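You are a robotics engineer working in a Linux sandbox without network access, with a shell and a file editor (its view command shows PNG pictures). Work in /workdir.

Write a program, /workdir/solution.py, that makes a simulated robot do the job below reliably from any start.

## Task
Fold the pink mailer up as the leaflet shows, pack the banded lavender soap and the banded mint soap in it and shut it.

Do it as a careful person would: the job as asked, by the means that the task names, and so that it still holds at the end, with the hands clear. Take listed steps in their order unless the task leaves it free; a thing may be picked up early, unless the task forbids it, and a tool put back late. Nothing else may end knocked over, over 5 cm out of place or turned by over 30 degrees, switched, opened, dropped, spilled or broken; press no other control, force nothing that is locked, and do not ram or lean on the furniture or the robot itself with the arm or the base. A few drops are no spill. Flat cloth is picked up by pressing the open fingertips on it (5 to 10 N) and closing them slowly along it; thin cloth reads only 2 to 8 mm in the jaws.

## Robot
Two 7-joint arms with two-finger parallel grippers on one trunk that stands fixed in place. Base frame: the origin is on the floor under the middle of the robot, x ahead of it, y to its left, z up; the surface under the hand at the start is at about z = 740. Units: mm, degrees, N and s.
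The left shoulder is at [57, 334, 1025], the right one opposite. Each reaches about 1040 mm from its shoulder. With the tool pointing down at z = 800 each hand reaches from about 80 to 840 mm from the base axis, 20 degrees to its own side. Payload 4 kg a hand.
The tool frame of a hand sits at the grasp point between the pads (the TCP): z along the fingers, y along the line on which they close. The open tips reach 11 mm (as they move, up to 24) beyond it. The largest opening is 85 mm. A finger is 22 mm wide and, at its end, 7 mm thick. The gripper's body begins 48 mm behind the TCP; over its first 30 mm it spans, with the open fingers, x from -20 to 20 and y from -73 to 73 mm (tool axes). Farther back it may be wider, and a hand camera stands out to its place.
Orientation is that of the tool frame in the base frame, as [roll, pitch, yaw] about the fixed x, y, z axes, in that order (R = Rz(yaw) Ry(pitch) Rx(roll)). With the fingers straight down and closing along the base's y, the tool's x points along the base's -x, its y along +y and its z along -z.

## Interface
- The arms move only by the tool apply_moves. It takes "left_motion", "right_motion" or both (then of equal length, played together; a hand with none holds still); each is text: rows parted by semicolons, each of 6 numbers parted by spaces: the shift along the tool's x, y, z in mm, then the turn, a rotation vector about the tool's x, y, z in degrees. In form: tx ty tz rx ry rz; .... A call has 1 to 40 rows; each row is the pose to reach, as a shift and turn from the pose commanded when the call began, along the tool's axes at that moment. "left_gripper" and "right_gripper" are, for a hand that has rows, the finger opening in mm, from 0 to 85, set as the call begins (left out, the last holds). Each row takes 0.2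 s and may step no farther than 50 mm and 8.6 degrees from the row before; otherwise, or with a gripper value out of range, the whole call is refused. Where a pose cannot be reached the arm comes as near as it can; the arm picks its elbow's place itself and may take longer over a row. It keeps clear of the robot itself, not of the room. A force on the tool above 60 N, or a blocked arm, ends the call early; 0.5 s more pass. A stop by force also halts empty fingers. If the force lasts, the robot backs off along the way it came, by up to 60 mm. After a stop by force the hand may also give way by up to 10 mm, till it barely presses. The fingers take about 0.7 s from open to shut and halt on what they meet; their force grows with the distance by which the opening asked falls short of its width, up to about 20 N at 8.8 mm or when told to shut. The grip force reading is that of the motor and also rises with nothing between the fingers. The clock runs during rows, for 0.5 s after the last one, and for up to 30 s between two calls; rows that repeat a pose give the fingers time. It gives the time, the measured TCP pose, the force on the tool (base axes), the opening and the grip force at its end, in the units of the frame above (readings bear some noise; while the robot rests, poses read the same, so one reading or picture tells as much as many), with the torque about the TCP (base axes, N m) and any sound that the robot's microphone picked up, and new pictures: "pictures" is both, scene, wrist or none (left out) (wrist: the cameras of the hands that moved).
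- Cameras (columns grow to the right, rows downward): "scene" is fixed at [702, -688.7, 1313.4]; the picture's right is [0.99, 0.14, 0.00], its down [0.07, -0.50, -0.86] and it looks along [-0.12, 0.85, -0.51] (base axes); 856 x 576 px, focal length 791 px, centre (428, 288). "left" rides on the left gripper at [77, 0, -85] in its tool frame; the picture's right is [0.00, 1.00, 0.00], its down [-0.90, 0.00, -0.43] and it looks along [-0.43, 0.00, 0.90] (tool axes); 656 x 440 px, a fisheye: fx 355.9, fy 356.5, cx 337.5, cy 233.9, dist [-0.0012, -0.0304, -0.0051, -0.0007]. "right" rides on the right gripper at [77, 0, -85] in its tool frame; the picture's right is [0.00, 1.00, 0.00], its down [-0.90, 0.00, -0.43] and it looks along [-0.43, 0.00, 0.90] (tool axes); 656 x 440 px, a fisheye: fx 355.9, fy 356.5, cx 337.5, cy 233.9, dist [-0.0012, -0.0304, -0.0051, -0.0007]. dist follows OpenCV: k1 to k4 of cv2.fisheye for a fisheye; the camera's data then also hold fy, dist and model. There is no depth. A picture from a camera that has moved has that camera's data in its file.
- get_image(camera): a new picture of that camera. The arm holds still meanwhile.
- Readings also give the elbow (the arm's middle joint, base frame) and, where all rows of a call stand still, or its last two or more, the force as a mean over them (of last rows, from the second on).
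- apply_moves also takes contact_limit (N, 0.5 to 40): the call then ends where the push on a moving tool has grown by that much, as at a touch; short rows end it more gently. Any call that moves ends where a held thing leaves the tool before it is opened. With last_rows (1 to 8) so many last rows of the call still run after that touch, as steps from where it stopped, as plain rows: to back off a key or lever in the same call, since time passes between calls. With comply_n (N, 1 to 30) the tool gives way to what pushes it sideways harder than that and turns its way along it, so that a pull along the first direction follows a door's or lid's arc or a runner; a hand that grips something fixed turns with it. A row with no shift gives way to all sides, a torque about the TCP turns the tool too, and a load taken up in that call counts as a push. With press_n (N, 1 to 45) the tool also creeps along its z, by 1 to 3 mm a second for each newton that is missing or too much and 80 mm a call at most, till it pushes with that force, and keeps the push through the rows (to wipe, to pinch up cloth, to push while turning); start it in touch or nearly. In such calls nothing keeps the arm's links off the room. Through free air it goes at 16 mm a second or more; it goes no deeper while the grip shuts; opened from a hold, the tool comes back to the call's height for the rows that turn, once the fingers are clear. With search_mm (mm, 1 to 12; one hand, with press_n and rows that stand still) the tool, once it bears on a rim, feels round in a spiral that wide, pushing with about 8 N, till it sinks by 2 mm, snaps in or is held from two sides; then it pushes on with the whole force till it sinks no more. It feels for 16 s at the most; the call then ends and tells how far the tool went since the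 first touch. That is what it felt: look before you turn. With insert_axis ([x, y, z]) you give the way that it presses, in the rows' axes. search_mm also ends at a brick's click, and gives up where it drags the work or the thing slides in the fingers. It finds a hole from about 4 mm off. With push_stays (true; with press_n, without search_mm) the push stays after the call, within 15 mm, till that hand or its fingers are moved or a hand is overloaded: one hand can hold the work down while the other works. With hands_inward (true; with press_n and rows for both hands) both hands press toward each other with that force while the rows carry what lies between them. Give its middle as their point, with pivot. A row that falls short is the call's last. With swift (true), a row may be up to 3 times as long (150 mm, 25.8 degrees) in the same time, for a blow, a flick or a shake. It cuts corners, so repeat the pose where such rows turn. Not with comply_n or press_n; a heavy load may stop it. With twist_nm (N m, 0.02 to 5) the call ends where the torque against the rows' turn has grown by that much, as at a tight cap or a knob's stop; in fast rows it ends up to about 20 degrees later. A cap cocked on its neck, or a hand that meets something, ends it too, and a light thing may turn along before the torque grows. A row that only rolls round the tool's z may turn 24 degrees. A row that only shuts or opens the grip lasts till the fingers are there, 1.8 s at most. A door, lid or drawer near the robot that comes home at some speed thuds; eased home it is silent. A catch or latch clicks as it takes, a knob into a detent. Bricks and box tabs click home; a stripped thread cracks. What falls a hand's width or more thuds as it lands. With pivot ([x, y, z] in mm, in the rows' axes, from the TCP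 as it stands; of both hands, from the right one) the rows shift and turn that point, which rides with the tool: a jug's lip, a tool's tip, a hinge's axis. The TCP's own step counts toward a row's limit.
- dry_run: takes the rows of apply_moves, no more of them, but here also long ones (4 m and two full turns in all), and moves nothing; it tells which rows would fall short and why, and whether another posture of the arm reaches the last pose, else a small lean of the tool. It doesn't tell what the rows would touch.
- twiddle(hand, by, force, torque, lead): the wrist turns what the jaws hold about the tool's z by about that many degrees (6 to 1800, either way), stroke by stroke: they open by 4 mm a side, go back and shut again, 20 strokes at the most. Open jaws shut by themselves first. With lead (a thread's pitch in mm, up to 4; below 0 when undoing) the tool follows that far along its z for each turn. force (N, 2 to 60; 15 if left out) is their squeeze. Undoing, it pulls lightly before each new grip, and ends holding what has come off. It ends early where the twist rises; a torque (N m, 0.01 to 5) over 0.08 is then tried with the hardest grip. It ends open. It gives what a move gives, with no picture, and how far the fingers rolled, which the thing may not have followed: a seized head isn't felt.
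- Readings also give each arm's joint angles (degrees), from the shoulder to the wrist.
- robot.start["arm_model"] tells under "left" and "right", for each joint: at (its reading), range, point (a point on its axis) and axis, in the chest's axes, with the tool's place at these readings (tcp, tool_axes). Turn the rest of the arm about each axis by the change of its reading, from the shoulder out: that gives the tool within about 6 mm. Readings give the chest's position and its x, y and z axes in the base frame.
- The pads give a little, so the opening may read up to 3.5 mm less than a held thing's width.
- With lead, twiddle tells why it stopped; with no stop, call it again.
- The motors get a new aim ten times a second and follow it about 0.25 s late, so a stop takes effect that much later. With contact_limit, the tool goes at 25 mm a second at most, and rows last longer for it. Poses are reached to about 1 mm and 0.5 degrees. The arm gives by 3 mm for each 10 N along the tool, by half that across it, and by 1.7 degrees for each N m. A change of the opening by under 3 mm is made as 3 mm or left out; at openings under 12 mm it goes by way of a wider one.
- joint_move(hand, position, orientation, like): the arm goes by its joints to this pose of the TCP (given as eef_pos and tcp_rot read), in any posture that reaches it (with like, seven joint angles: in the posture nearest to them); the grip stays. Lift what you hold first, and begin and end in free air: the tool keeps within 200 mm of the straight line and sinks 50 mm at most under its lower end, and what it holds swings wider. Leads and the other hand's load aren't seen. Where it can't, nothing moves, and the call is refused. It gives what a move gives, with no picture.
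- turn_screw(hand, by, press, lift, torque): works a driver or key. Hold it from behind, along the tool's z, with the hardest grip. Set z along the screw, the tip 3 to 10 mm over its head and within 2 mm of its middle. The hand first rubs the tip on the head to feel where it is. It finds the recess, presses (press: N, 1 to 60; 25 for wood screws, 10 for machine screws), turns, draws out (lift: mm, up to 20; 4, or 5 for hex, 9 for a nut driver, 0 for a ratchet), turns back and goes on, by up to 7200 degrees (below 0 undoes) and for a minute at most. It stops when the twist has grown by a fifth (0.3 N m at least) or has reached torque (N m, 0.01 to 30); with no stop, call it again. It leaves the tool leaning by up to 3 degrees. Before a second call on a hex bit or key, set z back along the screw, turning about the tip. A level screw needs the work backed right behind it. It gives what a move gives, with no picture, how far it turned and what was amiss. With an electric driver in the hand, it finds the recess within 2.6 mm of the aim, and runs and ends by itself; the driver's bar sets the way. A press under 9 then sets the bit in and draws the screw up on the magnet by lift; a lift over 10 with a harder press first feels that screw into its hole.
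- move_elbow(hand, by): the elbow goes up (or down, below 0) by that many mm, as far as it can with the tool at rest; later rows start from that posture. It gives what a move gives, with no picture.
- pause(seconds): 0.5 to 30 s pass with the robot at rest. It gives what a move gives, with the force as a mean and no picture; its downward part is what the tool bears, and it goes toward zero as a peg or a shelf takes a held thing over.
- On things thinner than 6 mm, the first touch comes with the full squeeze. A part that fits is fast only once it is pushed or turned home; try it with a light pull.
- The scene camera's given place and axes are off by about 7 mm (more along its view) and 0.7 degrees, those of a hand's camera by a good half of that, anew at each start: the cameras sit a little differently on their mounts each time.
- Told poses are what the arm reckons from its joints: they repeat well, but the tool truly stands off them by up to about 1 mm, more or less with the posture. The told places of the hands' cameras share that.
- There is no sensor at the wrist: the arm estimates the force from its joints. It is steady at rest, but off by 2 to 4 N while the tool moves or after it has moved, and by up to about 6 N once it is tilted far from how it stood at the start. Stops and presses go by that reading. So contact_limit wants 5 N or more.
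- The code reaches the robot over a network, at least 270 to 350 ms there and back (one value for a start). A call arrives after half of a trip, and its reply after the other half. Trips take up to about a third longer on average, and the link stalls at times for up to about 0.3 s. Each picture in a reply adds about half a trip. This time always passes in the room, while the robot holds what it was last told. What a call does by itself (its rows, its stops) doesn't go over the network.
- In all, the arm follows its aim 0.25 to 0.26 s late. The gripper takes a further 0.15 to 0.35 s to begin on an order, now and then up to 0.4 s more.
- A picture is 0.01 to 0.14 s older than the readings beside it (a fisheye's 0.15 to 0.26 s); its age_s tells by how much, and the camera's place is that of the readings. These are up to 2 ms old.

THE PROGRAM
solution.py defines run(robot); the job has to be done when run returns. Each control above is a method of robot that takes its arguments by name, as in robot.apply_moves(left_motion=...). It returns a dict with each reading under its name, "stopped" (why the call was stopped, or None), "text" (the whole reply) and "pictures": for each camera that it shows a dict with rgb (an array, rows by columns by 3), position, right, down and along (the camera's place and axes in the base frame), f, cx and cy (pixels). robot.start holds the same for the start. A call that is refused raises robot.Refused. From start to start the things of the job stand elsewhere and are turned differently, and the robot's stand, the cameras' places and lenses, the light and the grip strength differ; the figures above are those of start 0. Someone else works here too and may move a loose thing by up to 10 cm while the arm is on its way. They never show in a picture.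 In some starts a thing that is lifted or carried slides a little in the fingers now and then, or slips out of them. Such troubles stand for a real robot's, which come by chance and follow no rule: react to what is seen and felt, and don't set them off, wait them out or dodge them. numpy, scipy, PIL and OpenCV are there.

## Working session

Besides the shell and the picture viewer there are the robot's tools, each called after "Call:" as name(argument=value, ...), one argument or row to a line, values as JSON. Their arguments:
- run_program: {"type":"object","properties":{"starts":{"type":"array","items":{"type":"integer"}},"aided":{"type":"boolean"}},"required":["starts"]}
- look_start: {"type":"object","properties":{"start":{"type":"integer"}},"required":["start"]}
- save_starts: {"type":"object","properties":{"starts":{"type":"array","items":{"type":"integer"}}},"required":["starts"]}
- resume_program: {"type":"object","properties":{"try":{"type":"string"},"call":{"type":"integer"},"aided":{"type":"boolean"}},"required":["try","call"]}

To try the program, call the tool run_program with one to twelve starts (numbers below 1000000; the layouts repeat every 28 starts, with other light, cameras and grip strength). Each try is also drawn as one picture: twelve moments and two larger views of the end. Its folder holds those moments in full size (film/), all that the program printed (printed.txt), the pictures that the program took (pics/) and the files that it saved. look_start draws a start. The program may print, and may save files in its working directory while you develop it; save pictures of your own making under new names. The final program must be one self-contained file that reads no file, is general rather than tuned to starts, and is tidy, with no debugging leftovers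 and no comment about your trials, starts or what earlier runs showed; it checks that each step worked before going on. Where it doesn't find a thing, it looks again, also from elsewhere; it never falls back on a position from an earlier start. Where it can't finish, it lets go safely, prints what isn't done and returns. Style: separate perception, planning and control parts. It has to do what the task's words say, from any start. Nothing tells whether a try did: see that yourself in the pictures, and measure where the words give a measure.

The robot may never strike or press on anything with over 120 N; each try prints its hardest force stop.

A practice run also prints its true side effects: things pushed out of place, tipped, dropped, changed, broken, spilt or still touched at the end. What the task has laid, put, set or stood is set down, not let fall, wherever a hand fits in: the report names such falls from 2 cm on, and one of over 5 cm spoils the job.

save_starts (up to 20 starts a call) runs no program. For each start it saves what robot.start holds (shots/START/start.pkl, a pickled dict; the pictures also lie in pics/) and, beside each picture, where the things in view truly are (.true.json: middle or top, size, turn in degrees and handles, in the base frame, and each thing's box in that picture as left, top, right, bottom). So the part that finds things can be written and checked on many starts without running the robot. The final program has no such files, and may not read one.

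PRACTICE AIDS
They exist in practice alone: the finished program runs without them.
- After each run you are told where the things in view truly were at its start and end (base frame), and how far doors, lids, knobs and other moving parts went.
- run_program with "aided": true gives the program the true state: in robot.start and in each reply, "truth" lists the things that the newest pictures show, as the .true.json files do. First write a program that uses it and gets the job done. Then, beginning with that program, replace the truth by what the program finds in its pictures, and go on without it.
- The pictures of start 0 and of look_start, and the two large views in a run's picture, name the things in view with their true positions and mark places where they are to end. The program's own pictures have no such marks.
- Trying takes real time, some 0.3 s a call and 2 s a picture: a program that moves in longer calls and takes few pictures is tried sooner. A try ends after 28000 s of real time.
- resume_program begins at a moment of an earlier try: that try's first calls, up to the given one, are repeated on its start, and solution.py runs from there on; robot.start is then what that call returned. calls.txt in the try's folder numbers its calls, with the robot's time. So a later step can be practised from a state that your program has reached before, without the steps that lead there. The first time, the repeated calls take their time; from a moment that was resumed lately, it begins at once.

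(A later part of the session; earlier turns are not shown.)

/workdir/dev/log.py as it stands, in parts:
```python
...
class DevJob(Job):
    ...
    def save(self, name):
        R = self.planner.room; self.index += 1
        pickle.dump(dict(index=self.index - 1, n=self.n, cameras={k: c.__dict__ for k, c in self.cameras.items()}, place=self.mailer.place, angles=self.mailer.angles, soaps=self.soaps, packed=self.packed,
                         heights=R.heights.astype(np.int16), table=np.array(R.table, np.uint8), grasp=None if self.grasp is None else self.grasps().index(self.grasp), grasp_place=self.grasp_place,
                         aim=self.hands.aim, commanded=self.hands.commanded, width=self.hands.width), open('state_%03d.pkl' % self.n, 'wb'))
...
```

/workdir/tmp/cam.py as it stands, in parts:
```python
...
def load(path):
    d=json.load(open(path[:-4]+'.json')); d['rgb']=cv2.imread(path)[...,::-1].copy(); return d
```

View /workdir/runs/084_start411/film.png

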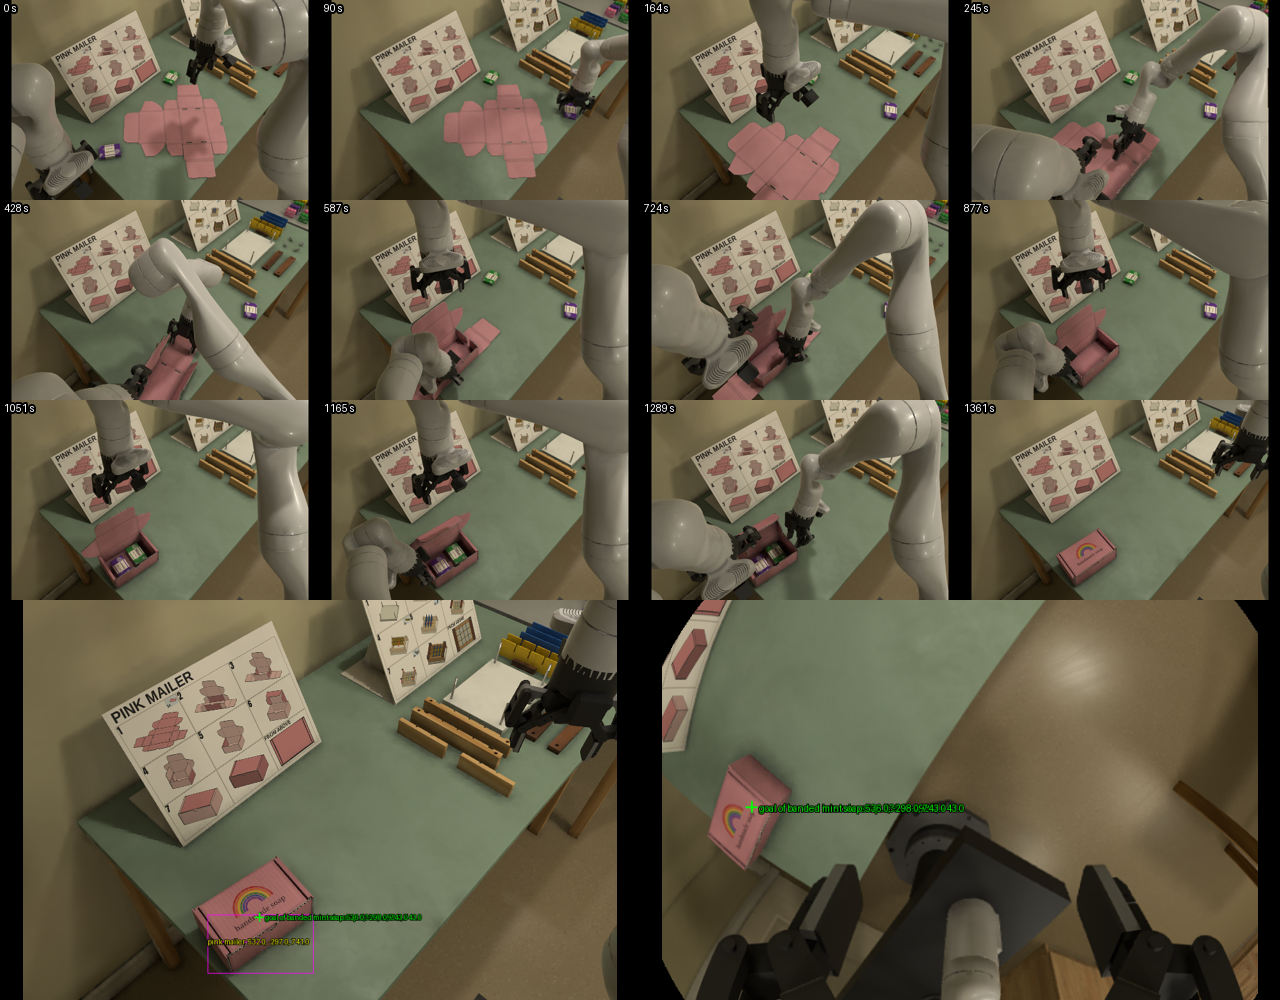

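View /workdir/runs/084_start387/film.png

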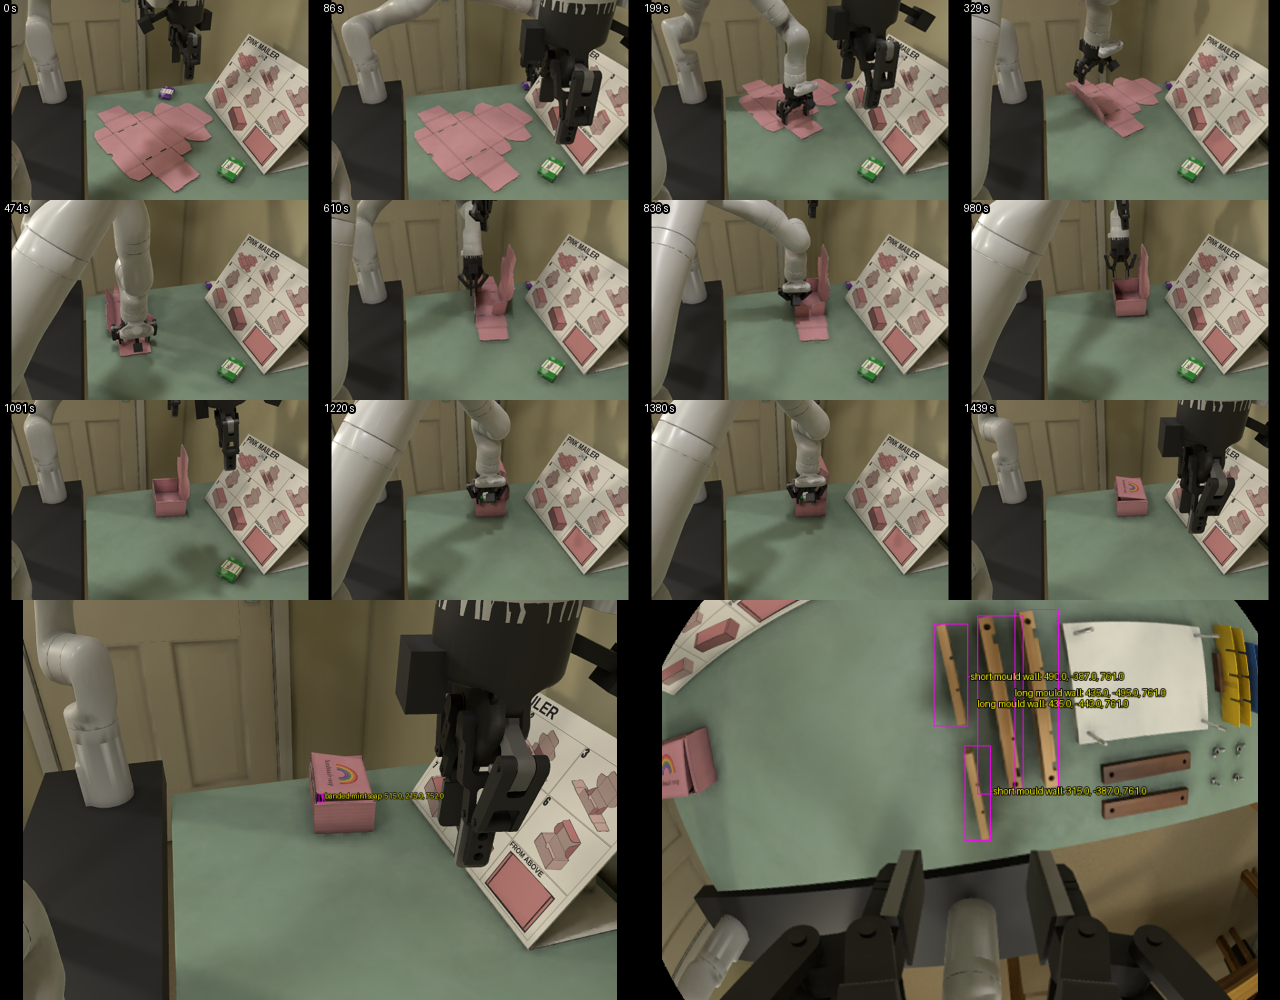

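```bash
cd /workdir; head -3 runs/084_start411/printed.txt | cut -c1-900; head -3 runs/084_start387/printed.txt | cut -c1-1200; grep -c SHORT runs/084*/printed.txt; ls runs/084_start387/pics | tail -12
```

```text
[0 0s] finding the things: [ 453.6 -585.2  -44.4]  l [ 608. -274.  -36.] m [ 695. -722.   14.]
[18 47s] front wall: pick l r t0 s50 sc14 w50 G32r H[-4  0 10]>[-3 -1 13]/8x1 L39l  slidePr [ 453. -586.  -44.]>[ 430. -415.  -72.] STOP[42] stopped in row 2 (right hand): the held thing left the tool; the comma L46r  G46r H[-3  2 13]>[-3  2 13]/6x0 L52l  slidePr [ 427. -450.  -65.]>[ 420. -300.  -90.] STOP[55] stopped in row 2 (right hand): the held thing left the tool; the comma L60r  G60r H[-1 -2 27]>[-1 -2 27]/10x0 L66l  S66l L75l FW=39 
[75 199s] front wall: G76r H[-2  0 20]>[-1  0 24]/10x1 L83l  S83l L92l FW=83 
[0 0s] finding the things: [356.2 -13.8 -65.5]  l [512. 244. -32.] m [ 584. -201. -233.]
[18 49s] front wall: pick l l t0 s50 sc14 w50 G33l H[-3  5 11]>[-1  2 13]/8x1 L41r  slidePl [356. -15. -66.]>[314. 162. -68.] STOP[44] stopped in row 2 (left hand): the held thing left the tool; the comman L48l  pick l l t20 s50 sc14 w50 G63l H[-4  3 17]>[-3  2 16]/7x1 L70r  slidePl [327. 108. -70.]>[400. 210. -70.] STOP[73] stopped in row 2 (left hand): the held thing left the tool; the comman L77l  G77l H[-4  1 17]>[-1  0 16]/7x1 L84r  slidePl [380. 196. -67.]>[400. 210. -70.] STOP[87] stopped in row 2 (left hand): the held thing left the tool; the comman L91l  G91l H[-2  3 29]>[-2  3 29]/10x0 L97r  S97r L106r FW=39 
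[106 259s] front wall: G107l H[-1  4 22]>[ 1  2 24]/9x1 L116r  S116r L125r FW=84 
runs/084_start387/printed.txt:0
runs/084_start411/printed.txt:0
534_left.json
534_left.png
535_scene.json
535_scene.png
540_left.json
540_left.png
541_scene.json
541_scene.png
555_left.json
555_left.png
556_scene.json
556_scene.png
```

```bash
cd /workdir && ls runs/084_start387/film runs/084_start387/pics | tail -40 | tr '\n' ' '; python - <<'E'
from PIL import Image
import glob
d='runs/084_start387/'
a=Image.open(d+'pics/555_left.png'); b=Image.open(d+'pics/556_scene.png'); f=sorted(glob.glob(d+'film/*'))
print(a.size,b.size,f)
W=Image.new('RGB',(1400,1000))
W.paste(a.crop((190,60,490,360)).resize((700,700),Image.LANCZOS),(0,0))
W.paste(b.crop((380,200,560,380)).resize((700,700),Image.LANCZOS),(700,0))
W.crop((0,0,1400,700)).save('tmp/a.png')
E
```

```text
443_right.json 443_right.png 445_right.json 445_right.png 460_right.json 460_right.png 461_scene.json 461_scene.png 470_left.json 470_left.png 471_scene.json 471_scene.png 485_left.json 485_left.png 486_scene.json 486_scene.png 498_right.json 498_right.png 499_scene.json 499_scene.png 508_right.json 508_right.png 509_scene.json 509_scene.png 523_left.json 523_left.png 524_scene.json 524_scene.png 534_left.json 534_left.png 535_scene.json 535_scene.png 540_left.json 540_left.png 541_scene.json 541_scene.png 555_left.json 555_left.png 556_scene.json 556_scene.png (656, 440) (856, 576) ['runs/084_start387/film/00_0s.png', 'runs/084_start387/film/01_86s.png', 'runs/084_start387/film/02_199s.png', 'runs/084_start387/film/03_329s.png', 'runs/084_start387/film/04_474s.png', 'runs/084_start387/film/05_610s.png', 'runs/084_start387/film/06_836s.png', 'runs/084_start387/film/07_980s.png', 'runs/084_start387/film/08_1091s.png', 'runs/084_start387/film/09_1220s.png',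 'runs/084_start387/film/10_1380s.png', 'runs/084_start387/film/11_1439s.png']
```

View /workdir/tmp/a.png

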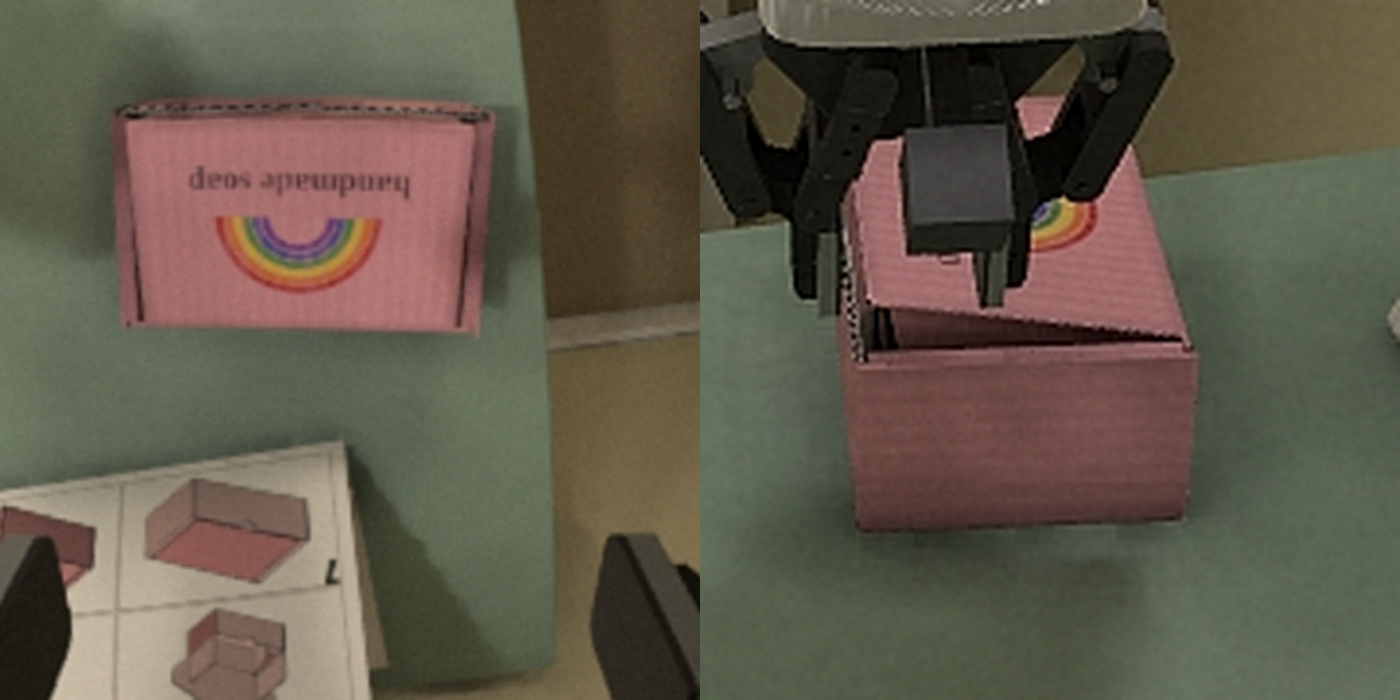

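```bash
cd /workdir && grep -n "" runs/084_start387/calls.txt | sed -n 538,558p | cut -d: -f2-; echo; tail -24 runs/084_start411/calls.txt; cat src/20_see.py; ls runs/084_start387
```

```text
453 1290.9 s apply_moves
454 1292.7 s apply_moves
455 1293.9 s apply_moves
456 1295.3 s apply_moves
457 1307.2 s joint_move
458 1308.8 s apply_moves
459 1309.1 s get_image
460 1309.5 s get_image
461 1313.3 s apply_moves
462 1314.7 s apply_moves
463 1317.1 s apply_moves
464 1319.1 s apply_moves
465 1321.9 s apply_moves
466 1324.0 s apply_moves
467 1325.2 s apply_moves
468 1327.2 s apply_moves
469 1338.0 s pause
470 1340.2 s apply_moves
471 1343.6 s apply_moves
472 1345.2 s apply_moves
473 1345.5 s get_image
474 1346.0 s get_image
475 1353.0 s apply_moves
476 1360.5 s apply_moves
# ====================================================================================== perception


class Camera:
    """What has been learnt about a camera: the table's colour in it, and how it sits off its told place."""

    def __init__(self, name):
        self.cast = None
        self.error = np.zeros(6)
        self.doubt = np.repeat((8.0, 0.8) if name == 'scene' else (4.0, 0.4), 3)


class View:
    """A picture, with its colours told apart by how they differ from the table's."""

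    def __init__(self, picture, camera):
        self.camera = camera
        self.told = pose(picture['position'], np.array([picture[axis] for axis in ('right', 'down', 'along')]).T)
        self.focal = np.array([picture['f'], picture.get('fy', picture['f'])])
        self.centre = np.array([picture['cx'], picture['cy']]) - 0.5
        self.lens = np.r_[1, picture['dist']] if picture.get('model') == 'fisheye' else None
        rgb = cv2.GaussianBlur(picture['rgb'].astype(np.float32), (0, 0), 0.8)
        chroma = np.log((rgb[..., ::2] + 4) / (rgb[..., 1:2] + 4))
        self.grey, lit = rgb.mean(-1), rgb.max(-1) > 22
        if camera.cast is None:
            camera.cast = self.table_colour(chroma[rgb[..., 1] > 45])
        red, blue = np.moveaxis(chroma - camera.cast.astype(np.float32), -1, 0)
        self.pinkness = np.minimum.reduce([red, 0.73 * (red + blue), 0.3 + red - blue + red.clip(0) / 3]) * lit - 0.26
        self.table = (abs(red + 0.05) < 0.13) & (abs(blue + 0.03) < 0.13) & lit
        self.backdrop = self.table | (blue < -0.08) & lit
        pink = (self.pinkness > 0).astype(np.uint8)
        self.vote = pink - self.table.astype(np.float32)
        # The leaflet's drawings are pink as well; the paper that shows between them gives them away.
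        between = cv2.morphologyEx(pink, cv2.MORPH_CLOSE, np.ones((41, 41))) > pink
        paper = between & ~self.table & (self.grey > 0.9 * np.percentile(self.grey[pink > 0], 60) if pink.any() else False)
        self.paper = cv2.erode(paper.astype(np.uint8), np.ones((3, 3))) > 0
        self.soaps = {'lavender': (blue > 0.45) & (blue > red + 0.05) & lit, 'mint': (red < -0.25) & (blue < 0) & lit}

    @staticmethod
    def table_colour(chroma):
        """The least red of the colours that fill much of the picture."""
        bins = np.arange(-0.8, 0.8, 0.02)
        shares = ndimage.uniform_filter(np.histogram2d(*chroma.T, bins=bins)[0], 5) * 25 / len(chroma)
        peaks = np.argwhere((shares == ndimage.maximum_filter(shares, 5)) & (shares >= min(0.05, shares.max())))
        return np.median(chroma[np.linalg.norm(chroma - bins[peaks[0]] - 0.01, axis=1) < 0.07], axis=0)

    @property
    def frame(self):
        return self.told @ pose(self.camera.error[:3], from_rotvec(self.camera.error[3:]))

    def project(self, points):
        local = apply(inverse(self.frame), points)
        aside = np.hypot(local[..., 0], local[..., 1]) + 1e-9
        angle = np.minimum(np.arctan2(aside, local[..., 2]), 1.4)
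        radius = np.tan(angle) if self.lens is None else angle * np.polyval(self.lens[::-1], angle ** 2)
        return self.centre + self.focal * local[..., :2] * (radius / aside)[..., None]

    def on_plane(self, pixels, height):
        """Where the rays through some pixels meet a level plane."""
        offset = (pixels - self.centre) / self.focal
        radius = np.linalg.norm(offset, axis=-1, keepdims=True) + 1e-9
        angle = np.arctan(radius) if self.lens is None else radius
        for _ in range(0 if self.lens is None else 4):
            angle = radius / np.polyval(self.lens[::-1], angle ** 2)
        frame = self.frame
        rays = np.concatenate([offset / radius * np.sin(angle), np.cos(angle)], -1) @ frame[:3, :3].T
        return frame[:3, 3] + rays * (height - frame[2, 3]) / np.minimum(rays[..., 2:], -0.02)

    @staticmethod
    def sample(image, pixels, smooth=False):
        rows_columns = np.moveaxis(pixels[..., ::-1], -1, 0)
        return ndimage.map_coordinates(image, rows_columns, order=int(smooth), cval=0)

    def inside(self, pixels, border=4):
        return ((pixels > border) & (pixels < np.array(self.table.shape[::-1]) - 1 - border)).all(-1)

    def faces(self, mailer):
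        """For each point of the outlines, the face of the card that is turned toward the camera."""
        frames = mailer.frame @ mailer.panel_frames()
        return np.sign(((self.frame[:3, 3] - frames[:, :3, 3]) * frames[:, :3, 2]).sum(1))[EDGE_PANELS]

    def outline(self, mailer, faces, shifts=0):
        return self.project(apply(mailer.frame, mailer.locate(EDGE_PANELS, EDGE_POINTS + shifts, faces)))

    def silhouette(self, mailer):
        pixels = np.round(self.outline(mailer, self.faces(mailer)) * 8).astype(np.int32)
        mask = np.zeros(self.table.shape, np.uint8)
        for index in range(len(Mailer.NAMES)):
            cv2.fillPoly(mask, [pixels[EDGE_PANELS == index]], 1, shift=3)
        return mask

    def agreement(self, mailer):
        covered = self.silhouette(mailer) > 0
        return self.vote[covered].sum() - 8 * self.paper[covered].sum()


class EdgeMatch:
    """Pairs the points on the mailer's silhouette with the nearest places where pink gives way to the background."""

    def __init__(self, view, mailer, reach):
        self.view, self.faces = view, view.faces(mailer)
        pixels = view.outline(mailer, self.faces)
        along = view.outline(mailer, self.faces, EDGE_NORMALS[:, ::-1] * (1, -1)) - pixels
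        normals = along[:, ::-1] * (1, -1) / (np.linalg.norm(along, axis=1, keepdims=True) + 1e-9)
        normals *= np.sign(((view.outline(mailer, self.faces, EDGE_NORMALS) - pixels) * normals).sum(1))[:, None]
        mask = view.silhouette(mailer)
        bare = view.inside(pixels) & (view.sample(mask, pixels + 2.5 * normals) + view.sample(mask, pixels + 7 * normals) == 0)
        steps = np.arange(-reach, reach + 1.0)
        lines = pixels[:, None] + normals[:, None] * steps[:, None]
        profile = view.sample(view.pinkness, lines, smooth=True)
        crossing = (profile[:, :-1] > 0) & (profile[:, 1:] <= 0)
        crossing &= view.sample(view.backdrop, lines[:, :-1] + 5 * normals[:, None])
        offsets = steps[:-1] + profile[:, :-1] / np.maximum(profile[:, :-1] - profile[:, 1:], 1e-6)
        offsets = np.where(crossing, offsets, np.inf)
        offsets = offsets[np.arange(len(pixels)), abs(offsets).argmin(1)]
        self.used = bare & np.isfinite(offsets)
        self.normals = normals[self.used]
        self.targets = pixels[self.used] + self.normals * offsets[self.used, None]
        belied = (view.sample(view.table, pixels - 4 * normals) | (view.sample(view.pinkness, pixels + 4 * normals) > 0))
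        self.hits, self.misses = (bare & (abs(offsets) < 2)).sum(), (bare & belied).sum()

    def residuals(self, mailer):
        return ((self.view.outline(mailer, self.faces)[self.used] - self.targets) * self.normals).sum(1)


def fit_mailer(views, expected, calibrate=()):
    """Fits place and angles to the edges in some views, and with them the errors of the cameras to calibrate.

    Gives the mailer, the number of edge points that bear it out and the number that belie it.
    """
    count = len(Mailer.NAMES)
    prior = np.concatenate([expected.place, expected.angles] + [np.zeros(6) for _ in calibrate])
    doubt = np.concatenate([(50, 50, 20), expected.spread()] + [camera.doubt for camera in calibrate])
    values = np.concatenate([prior[:3 + count]] + [camera.error for camera in calibrate])

    def unpack(values):
        for camera, error in zip(calibrate, values[3 + count:].reshape(-1, 6)):
            camera.error = error
        return Mailer(values[:3], values[3:3 + count])

    def residuals(values):
        mailer = unpack(values)
        return np.concatenate([match.residuals(mailer) for match in matches])

    for reach in (20, 16, 12, 8, 5, 4, 3, 3):
        matches = [EdgeMatch(view, unpack(values), reach) for view in views]
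        now = residuals(values)
        weights = 0.5 / (1 + (now / (reach / 3)) ** 2)
        jacobian = np.array([(residuals(values + 0.05 * unit) - now) / 0.05 for unit in np.eye(len(values))])
        values = values - np.linalg.solve(jacobian * weights @ jacobian.T + np.diag(doubt ** -2),
                                          jacobian @ (weights * now) + (values - prior) / doubt ** 2)
    matches = [EdgeMatch(view, unpack(values), 3) for view in views]
    return unpack(values), sum(match.hits for match in matches), sum(match.misses for match in matches)


def search_place(views, mailer, span, turn):
    """The place near the mailer's present one at which its panels best cover what is pink."""
    points = mailer.locate(EDGE_PANELS[::5], (EDGE_POINTS - 5 * EDGE_NORMALS)[::5])
    best = mailer.place
    for span, step, turn, yaw_step in ((span, 20, turn, 10), (20, 5, 10, 2.5)):
        shifts = np.arange(-span, span + 1, step)
        places = best + np.stack(np.meshgrid(shifts, shifts, np.arange(-turn, turn + 0.1, yaw_step)), -1).reshape(-1, 3)
        moved = placed(places, points) + (0, 0, TABLE_Z)
        votes = sum(view.sample(view.vote, view.project(moved)).sum(1) for view in views)
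        best = places[votes.argmax()]
    return mailer.at(best)


def search_angle(views, mailer, crease, angles, variants=({},)):
    """The angle of one crease, and the variant of some others, at which the silhouette best covers what is pink.

    In doubt the mailer stays as it is.
    """
    changes = [{name: angle for name, angle in variant.items() if abs(angle - mailer[name]) > 15} for variant in variants]
    choices = [mailer.bent({**change, crease: angle}) for change in changes for angle in angles]
    votes = [sum(view.agreement(choice) for view in views) - 4 * abs(choice[crease] - mailer[crease]) for choice in choices]
    stays = max(votes) < sum(view.agreement(mailer) for view in views) + 40
    return mailer if stays else choices[np.argmax(votes)]


def find_mailer(views, expected, step=None):
    """The mailer as the views show it, or None. It may have been moved, and a step's crease may have any angle."""
    def guesses():
        raised_by = max(24, expected['back wall'])
        rocked = expected.bent({'base': raised_by, 'back wall': raised_by})
        shapes = (expected, rocked) if rocked.rocks and expected['front wall'] > 55 else (expected,)
        for span, turn in ((0, 0), (140, 40), (200, 180)):
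            for shape in shapes:
                guess = search_place(views, shape, span, turn) if span else shape
                yield guess
                if guess['back wall'] > 15:
                    yield search_angle(views, guess, 'back wall', guess['back wall'] + np.arange(-20, 21, 4))

    for guess in guesses():
        mailer, hits, misses = fit_mailer(views, guess)
        other = search_angle(views, mailer, step.crease, range(step.lowest, 125, 6), step.variants) if step else mailer
        if other is not mailer:
            guess = guess.bent({name: other[name] for name in (step.crease, *step.along)})
            mailer, hits, misses = fit_mailer(views, guess.at(mailer.place))
        if hits > 50 and misses < hits / 6:
            return Mailer(mailer.place, np.where(abs(guess.angles) > 10, mailer.angles, guess.angles)).bent({'base': 0})
    return None


def find_blank(views, calibrate):
    """Searches for the flat blank around the largest pink patches on the table."""
    cells = np.stack(np.meshgrid(np.arange(100, 1200, 8.0), np.arange(-1100, 1100, 8.0), [TABLE_Z + CARD]), -1)[:, :, 0]
    pink = sum(view.sample(view.vote, view.project(cells)) for view in views) > 0
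    labels, _ = ndimage.label(ndimage.binary_opening(pink, iterations=2))
    sizes = np.bincount(labels.ravel())[1:]
    for label in np.argsort(-sizes)[:min(3, (sizes > 300).sum())] + 1:
        x, y, _ = cells[labels == label].mean(0)
        blank = search_place(views, Mailer((x, y, 0)), 160, 180)
        blank, hits, misses = fit_mailer(views, blank, calibrate)
        if hits > 150 and misses < hits / 6:
            return blank
    return None


def find_soap(view, name, bottom=TABLE_Z):
    """The frames (y along the bar) at which a bar of soap fits the patches of its colour, the best fitting first."""
    mask = cv2.morphologyEx(view.soaps[name].astype(np.uint8), cv2.MORPH_OPEN, np.ones((2, 2)), anchor=(0, 0))
    pixels = np.argwhere(mask & view.soaps[name])[:, ::-1].astype(float)
    points = view.on_plane(pixels, bottom + SOAP[2] * 0.7)[:, :2]
    corners = np.array([(x, y, z) for x in (-0.5, 0.5) for y in (-0.5, 0.5) for z in (0, 1)]) * (SOAP[1], SOAP[0], SOAP[2])
    directions = np.c_[cos(np.arange(0, 360, 15)), sin(np.arange(0, 360, 15))].T
    found = []
    while len(points) > 60 and len(found) < 4:
        seeds = points[::len(points) // 30]
        middle = seeds[(np.linalg.norm(points - seeds[:, None], axis=-1) < 45).sum(1).argmax()]
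        for radius in (90, 75, 62):
            own = np.linalg.norm(points - middle, axis=1) < radius
            middle = (points[own].min(0) + points[own].max(0)) / 2
        extent = (pixels[own] @ directions).max(0)
        scale = np.linalg.norm(view.frame[:3, 3] - (*middle, bottom)) / view.focal[0]

        def gaps(values):
            seen = view.project(placed(values[None, :3], corners)[0] + (0, 0, bottom))
            return np.r_[((seen @ directions).max(0) - extent) * scale - values[3], values[3] - 1]

        axis = np.linalg.eigh(np.cov(points[own].T) + np.eye(2))[1][:, 1] if own.sum() > 2 else (1, 0)
        fit = least_squares(gaps, (*middle, bearing(axis) - 90, 1), loss='soft_l1', f_scale=1.5)
        cut_off = not view.inside(pixels[own], 2).all()
        found.append(SoapSighting(fit.x[:3], np.sqrt(np.mean(fit.fun ** 2)) + 5 * cut_off, scale))
        pixels, points = pixels[~own], points[~own]
    return sorted((sighting for sighting in found if sighting.misfit < 3.2), key=lambda sighting: sighting.misfit)


def locate_soap(views, name, room, near=None):
    """The place on the table that most views give for a soap, or None."""
    sightings = [sighting for view in views for sighting in find_soap(view, name)
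                 if room.lookup(room.to_edge, sighting.place) > 0
                 and (near is None or np.linalg.norm(sighting.place[:2] - near[:2]) < 200)]

    def doubt(one):
        return one.misfit * one.grain / sum(np.linalg.norm(one.place[:2] - other.place[:2]) < 25 for other in sightings) ** 2

    return min(sightings, key=doubt).place if sightings else None


def soap_in_box(view, name, mailer):
    """Where in the mailer's frame a soap shows inside the box, or None."""
    pixels = np.argwhere(view.soaps[name])[:, ::-1]
    points = apply(inverse(mailer.frame), view.on_plane(pixels, TABLE_Z + CARD + SOAP[2]))[:, :2]
    points = points[(abs(points) < (HALF_WIDTH - 4, HALF_DEPTH + 2)).all(1)]
    area = len(points) * (np.linalg.norm(view.frame[:3, 3] - mailer.frame[:3, 3]) / view.focal[0]) ** 2
    return np.median(points, axis=0) if area > 350 else None


@dataclass
class SoapSighting:
    place: np.ndarray
    misfit: float  # mm
    grain: float   # mm for each pixel


class Room:
    """The table and what stands on it. A spot is known to be free where a camera sees the table through it."""

    CELL = 10.0
    CORNER = np.array([0.0, -1300.0, TABLE_Z])
    SHAPE = (130, 260, 46)
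    TALLEST = 290

    def __init__(self, views=(), mailer=None):
        cells = np.moveaxis(np.indices(self.SHAPE), 0, -1) * self.CELL + self.CORNER
        self.table = self.heights = np.zeros(self.SHAPE[:2])
        if views:
            self.carve(cells[:, :, :int(self.TALLEST / self.CELL)], views, mailer)
        else:
            self.heights = self.TALLEST * (cells[:, :, 0, 0] > 300)
        self.space = ndimage.distance_transform_edt(cells[..., 2] >= TABLE_Z + self.heights[..., None]) * self.CELL
        self.to_things = self.signed_distance(self.heights > 0)
        self.to_edge = self.signed_distance(self.table == 0)

    def carve(self, cells, views, mailer):
        free, ground = np.zeros(cells.shape[:3], bool), np.zeros(cells.shape[:2], bool)
        for view in views:
            mask = self.flat_ground(view, mailer)
            seen = view.sample(mask, view.project(cells))
            free |= seen
            # The table's side has the colour of its top, so a spot must pass a little lower down as well.
            ground |= seen[:, :, 0] & view.sample(mask, view.project(cells[:, :, 0] - (0, 0, 25)))
        labels, _ = ndimage.label(ndimage.binary_opening(ground, iterations=2))
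        ground = np.argwhere(labels == np.bincount(labels[labels > 0]).argmax())[:, ::-1].astype(np.int32)
        self.table = cv2.fillConvexPoly(np.zeros(self.SHAPE[:2], np.uint8), cv2.convexHull(ground), 1)
        corners = cv2.boxPoints(cv2.minAreaRect(ground))
        top = cv2.fillConvexPoly(np.zeros_like(self.table), np.round(corners).astype(np.int32), 1)
        heights = np.where(free.any(2), free.argmax(2) * self.CELL, self.TALLEST)
        self.heights = ndimage.grey_opening(heights * ndimage.binary_erosion(top, iterations=3), size=2)
        spots = cells[:, :, 0, :2]
        self.trim_leaflet(spots, views, mailer.place[:2])
        # A table may well stand against a wall with the long side that is turned away from the robot.
        corners = corners[:, ::-1] * self.CELL + self.CORNER[:2]
        across = min((corners[1] - corners[0], corners[2] - corners[1]), key=np.linalg.norm)
        across = across / np.linalg.norm(across) * np.sign(across @ corners.mean(0))
        self.heights[spots @ across > (corners @ across).max()] = 1000

    def trim_leaflet(self, spots, views, near):
        """Cuts the nearest tall block back to the leaning board on which the views agree, if there is one."""
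        distances = np.where(self.heights >= self.TALLEST, np.linalg.norm(spots - near, axis=-1), np.inf)
        if distances.min() > 700:
            return
        labels, _ = ndimage.label(self.heights > 0)
        block = labels == labels.flat[distances.argmin()]
        corners = cv2.approxPolyDP(cv2.convexHull(spots[block].astype(np.float32)), 14, True)[:, 0]
        sides = [side for side in zip(corners, np.roll(corners, 1, axis=0)) if np.linalg.norm(side[1] - side[0]) > 250]
        if not sides:
            return
        first, last = min(sides, key=lambda side: np.linalg.norm(np.mean(side, axis=0) - near))
        back = (last - first)[::-1] * (1, -1) / np.linalg.norm(last - first)
        back *= np.sign(back @ (first - near))
        foot = np.pad(np.linspace(first, last, 70)[8:-8], ((0, 0), (0, 1))) + (0, 0, TABLE_Z)

        def agreement(lean):
            face = foot + np.arange(20, 220, 5)[:, None, None] * np.r_[back * sin(lean), cos(lean)]
            prints = []
            for view in views:
                pixels = view.project(face)
                if view.inside(pixels).mean() > 0.8:
                    grey = np.log(view.sample(view.grey, pixels) + 10)
                    detail = np.clip(ndimage.gaussian_filter(grey, 1.5) - ndimage.gaussian_filter(grey, 5), -0.15, 0.15)
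                    prints.append(detail.ravel())
            return np.sort(np.triu(np.corrcoef(prints), 1).ravel())[-2:].mean() if len(prints) > 1 else 0

        score, lean = max((agreement(lean), lean) for lean in range(4, 50, 2))
        if score > 0.4:
            face = ((spots - first) @ back + 15) * cos(lean) / sin(lean)
            self.heights[block] = np.clip(face, 20, self.heights)[block]

    @staticmethod
    def flat_ground(view, mailer):
        """The pixels that show the table, the flat blank or a soap."""
        mask = view.table | (view.silhouette(mailer) > 0) & (view.pinkness > 0)
        mask = mask.astype(np.uint8)
        for name in SOAPS:
            for sighting in find_soap(view, name):
                rim = [(31 * x, 45 * y, z) for x in (-1, 1) for y in (-1, 1) for z in (0, SOAP[2])]
                pixels = view.project(apply(on_table(*sighting.place), rim)).astype(np.int32)
                cv2.fillConvexPoly(mask, cv2.convexHull(pixels), 1)
        blank = cv2.dilate(view.silhouette(mailer), np.ones((9, 9)))
        mask = cv2.morphologyEx(mask, cv2.MORPH_CLOSE, np.ones((3, 3))) | blank & cv2.dilate(mask, np.ones((9, 9)))
        _, labels, stats, _ = cv2.connectedComponentsWithStats(cv2.erode(mask, np.ones((3, 3))), connectivity=4)
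        return (labels > 0) & (stats[labels, cv2.CC_STAT_AREA] > 2500)

    def signed_distance(self, mask):
        cells = np.where(mask, 0.5 - ndimage.distance_transform_edt(mask), ndimage.distance_transform_edt(~mask) - 0.5)
        return cells * self.CELL

    def lookup(self, grid, points):
        index = np.round((points[..., :grid.ndim] - self.CORNER[:grid.ndim]) / self.CELL).astype(int)
        return grid[tuple(np.moveaxis(np.clip(index, 0, np.array(grid.shape) - 1), -1, 0))]

    def clearance(self, balls, radii):
        above = np.maximum(0, balls[..., 2] - TABLE_Z - self.CELL * self.SHAPE[2])
        return (self.lookup(self.space, balls) + above - radii).min(-1)


calls.txt
film
film.png
log.pkl
pics
printed.txt
route_384.pkl
route_409.pkl
solution.py
state_000.pkl
state_018.pkl
state_106.pkl
state_125.pkl
state_164.pkl
state_182.pkl
state_224.pkl
state_234.pkl
state_257.pkl
state_267.pkl
state_277.pkl
state_297.pkl
state_306.pkl
state_341.pkl
state_350.pkl
state_375.pkl
state_421.pkl
state_446.pkl
state_469.pkl
state_495.pkl
state_516.pkl
```

```bash
cd /workdir && tail -24 runs/084_start387/calls.txt | tr '\n' ';'; echo; for r in $(ls -d runs/0[5-8]*); do l=$(grep -h "^FW" $r/printed.txt | tail -1); case "$l" in *" L8"*|*" L9"*|*" L7"*) echo $r $l;; esac; done | cut -c1-200; python - <<'E'
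from PIL import Image
import glob,json,numpy as np,pickle
W=Image.new('RGB',(1500,1000))
for i,d in enumerate(['084_start387','084_start411','083_start385','082_start342','081_start351','081_start360']):
    g=glob.glob('runs/*_'+d.split('_')[1]); d=sorted(g)[-1]
    f=sorted(glob.glob(d+'/film/*'))[-1]; im=Image.open(f).convert('RGB'); a=np.array(im).astype(float)
    s=pickle.load(open(sorted(glob.glob(d+'/state_*.pkl'))[-1],'rb'))
    j=json.load(open(sorted(glob.glob(d+'/pics/*scene.json'))[-1]))
    p=np.r_[s['place'][:2],780]-j['position']; z=p@j['along']; u=j['cx']+j['f']*(p@j['right'])/z; v=j['cy']+j['f']*(p@j['down'])/z
    k=im.size[0]/856; u*=k;v*=k; r=130*j['f']/z*k
    W.paste(im.crop((int(u-r),int(v-r),int(u+r),int(v+r))).resize((500,500),Image.LANCZOS),(i%3*500,i//3*500)); print(d,s['angles'].round())
W.save('tmp/a.png')
E
```

```text
495 1380.2 s get_image;496 1381.8 s apply_moves;497 1383.0 s apply_moves;498 1384.2 s apply_moves;499 1385.6 s apply_moves;500 1385.9 s get_image;501 1386.5 s get_image;502 1391.1 s apply_moves;503 1392.5 s apply_moves;504 1395.0 s apply_moves;505 1397.0 s apply_moves;506 1400.0 s apply_moves;507 1401.7 s apply_moves;508 1403.3 s apply_moves;509 1405.9 s apply_moves;510 1416.7 s pause;511 1418.6 s apply_moves;512 1420.3 s apply_moves;513 1423.8 s apply_moves;514 1425.5 s apply_moves;515 1425.9 s get_image;516 1426.4 s get_image;517 1434.3 s apply_moves;518 1438.7 s apply_moves;
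runs/056_start282 FW89 BW91 L90 TF90 LOW90 LWT82 LIW97 LFE90 LBE90 LW101 ROW90 RWT83 RIW97 RFE90 RBE90 RW132
runs/067_start311 FW89 BW91 L91 TF89 LOW90 LWT92 LIW87 LFE90 LBE90 LW101 ROW90 RWT93 RIW86 RFE90 RBE90 RW101
runs/084_start387 [  0.  94.  90.  92.  85.  88. 110.  87.  96.  90.  90.  88. 104.  84.
  85.  75.  90.]
runs/084_start411 [  0.  90.  90.  91.  85.  85.  98.  88.  90.  84.  90.  88. 108.  83.
  91.  90.  90.]
runs/083_start385 [  0.  88.  90.  89.  89.  88. 103.  87.  94.  90.  90.  90.  92.  88.
  90.  85.  90.]
runs/082_start342 [  0.  89.  90.  93.  88.  87. 101.  81.  92.  81.  90.  89. 110.  77.
  95.  90.  90.]
runs/081_start351 [  0.  89.  90.  89.  89.  89. 102.  86.  92.  94.  90.  87.  99.  88.
  94.  90.  90.]
runs/081_start360 [  0.  90.  90.  88.  86.  87. 103.  87.  92.  98.  90.  89. 100.  87.
  92.  90.  90.]
```

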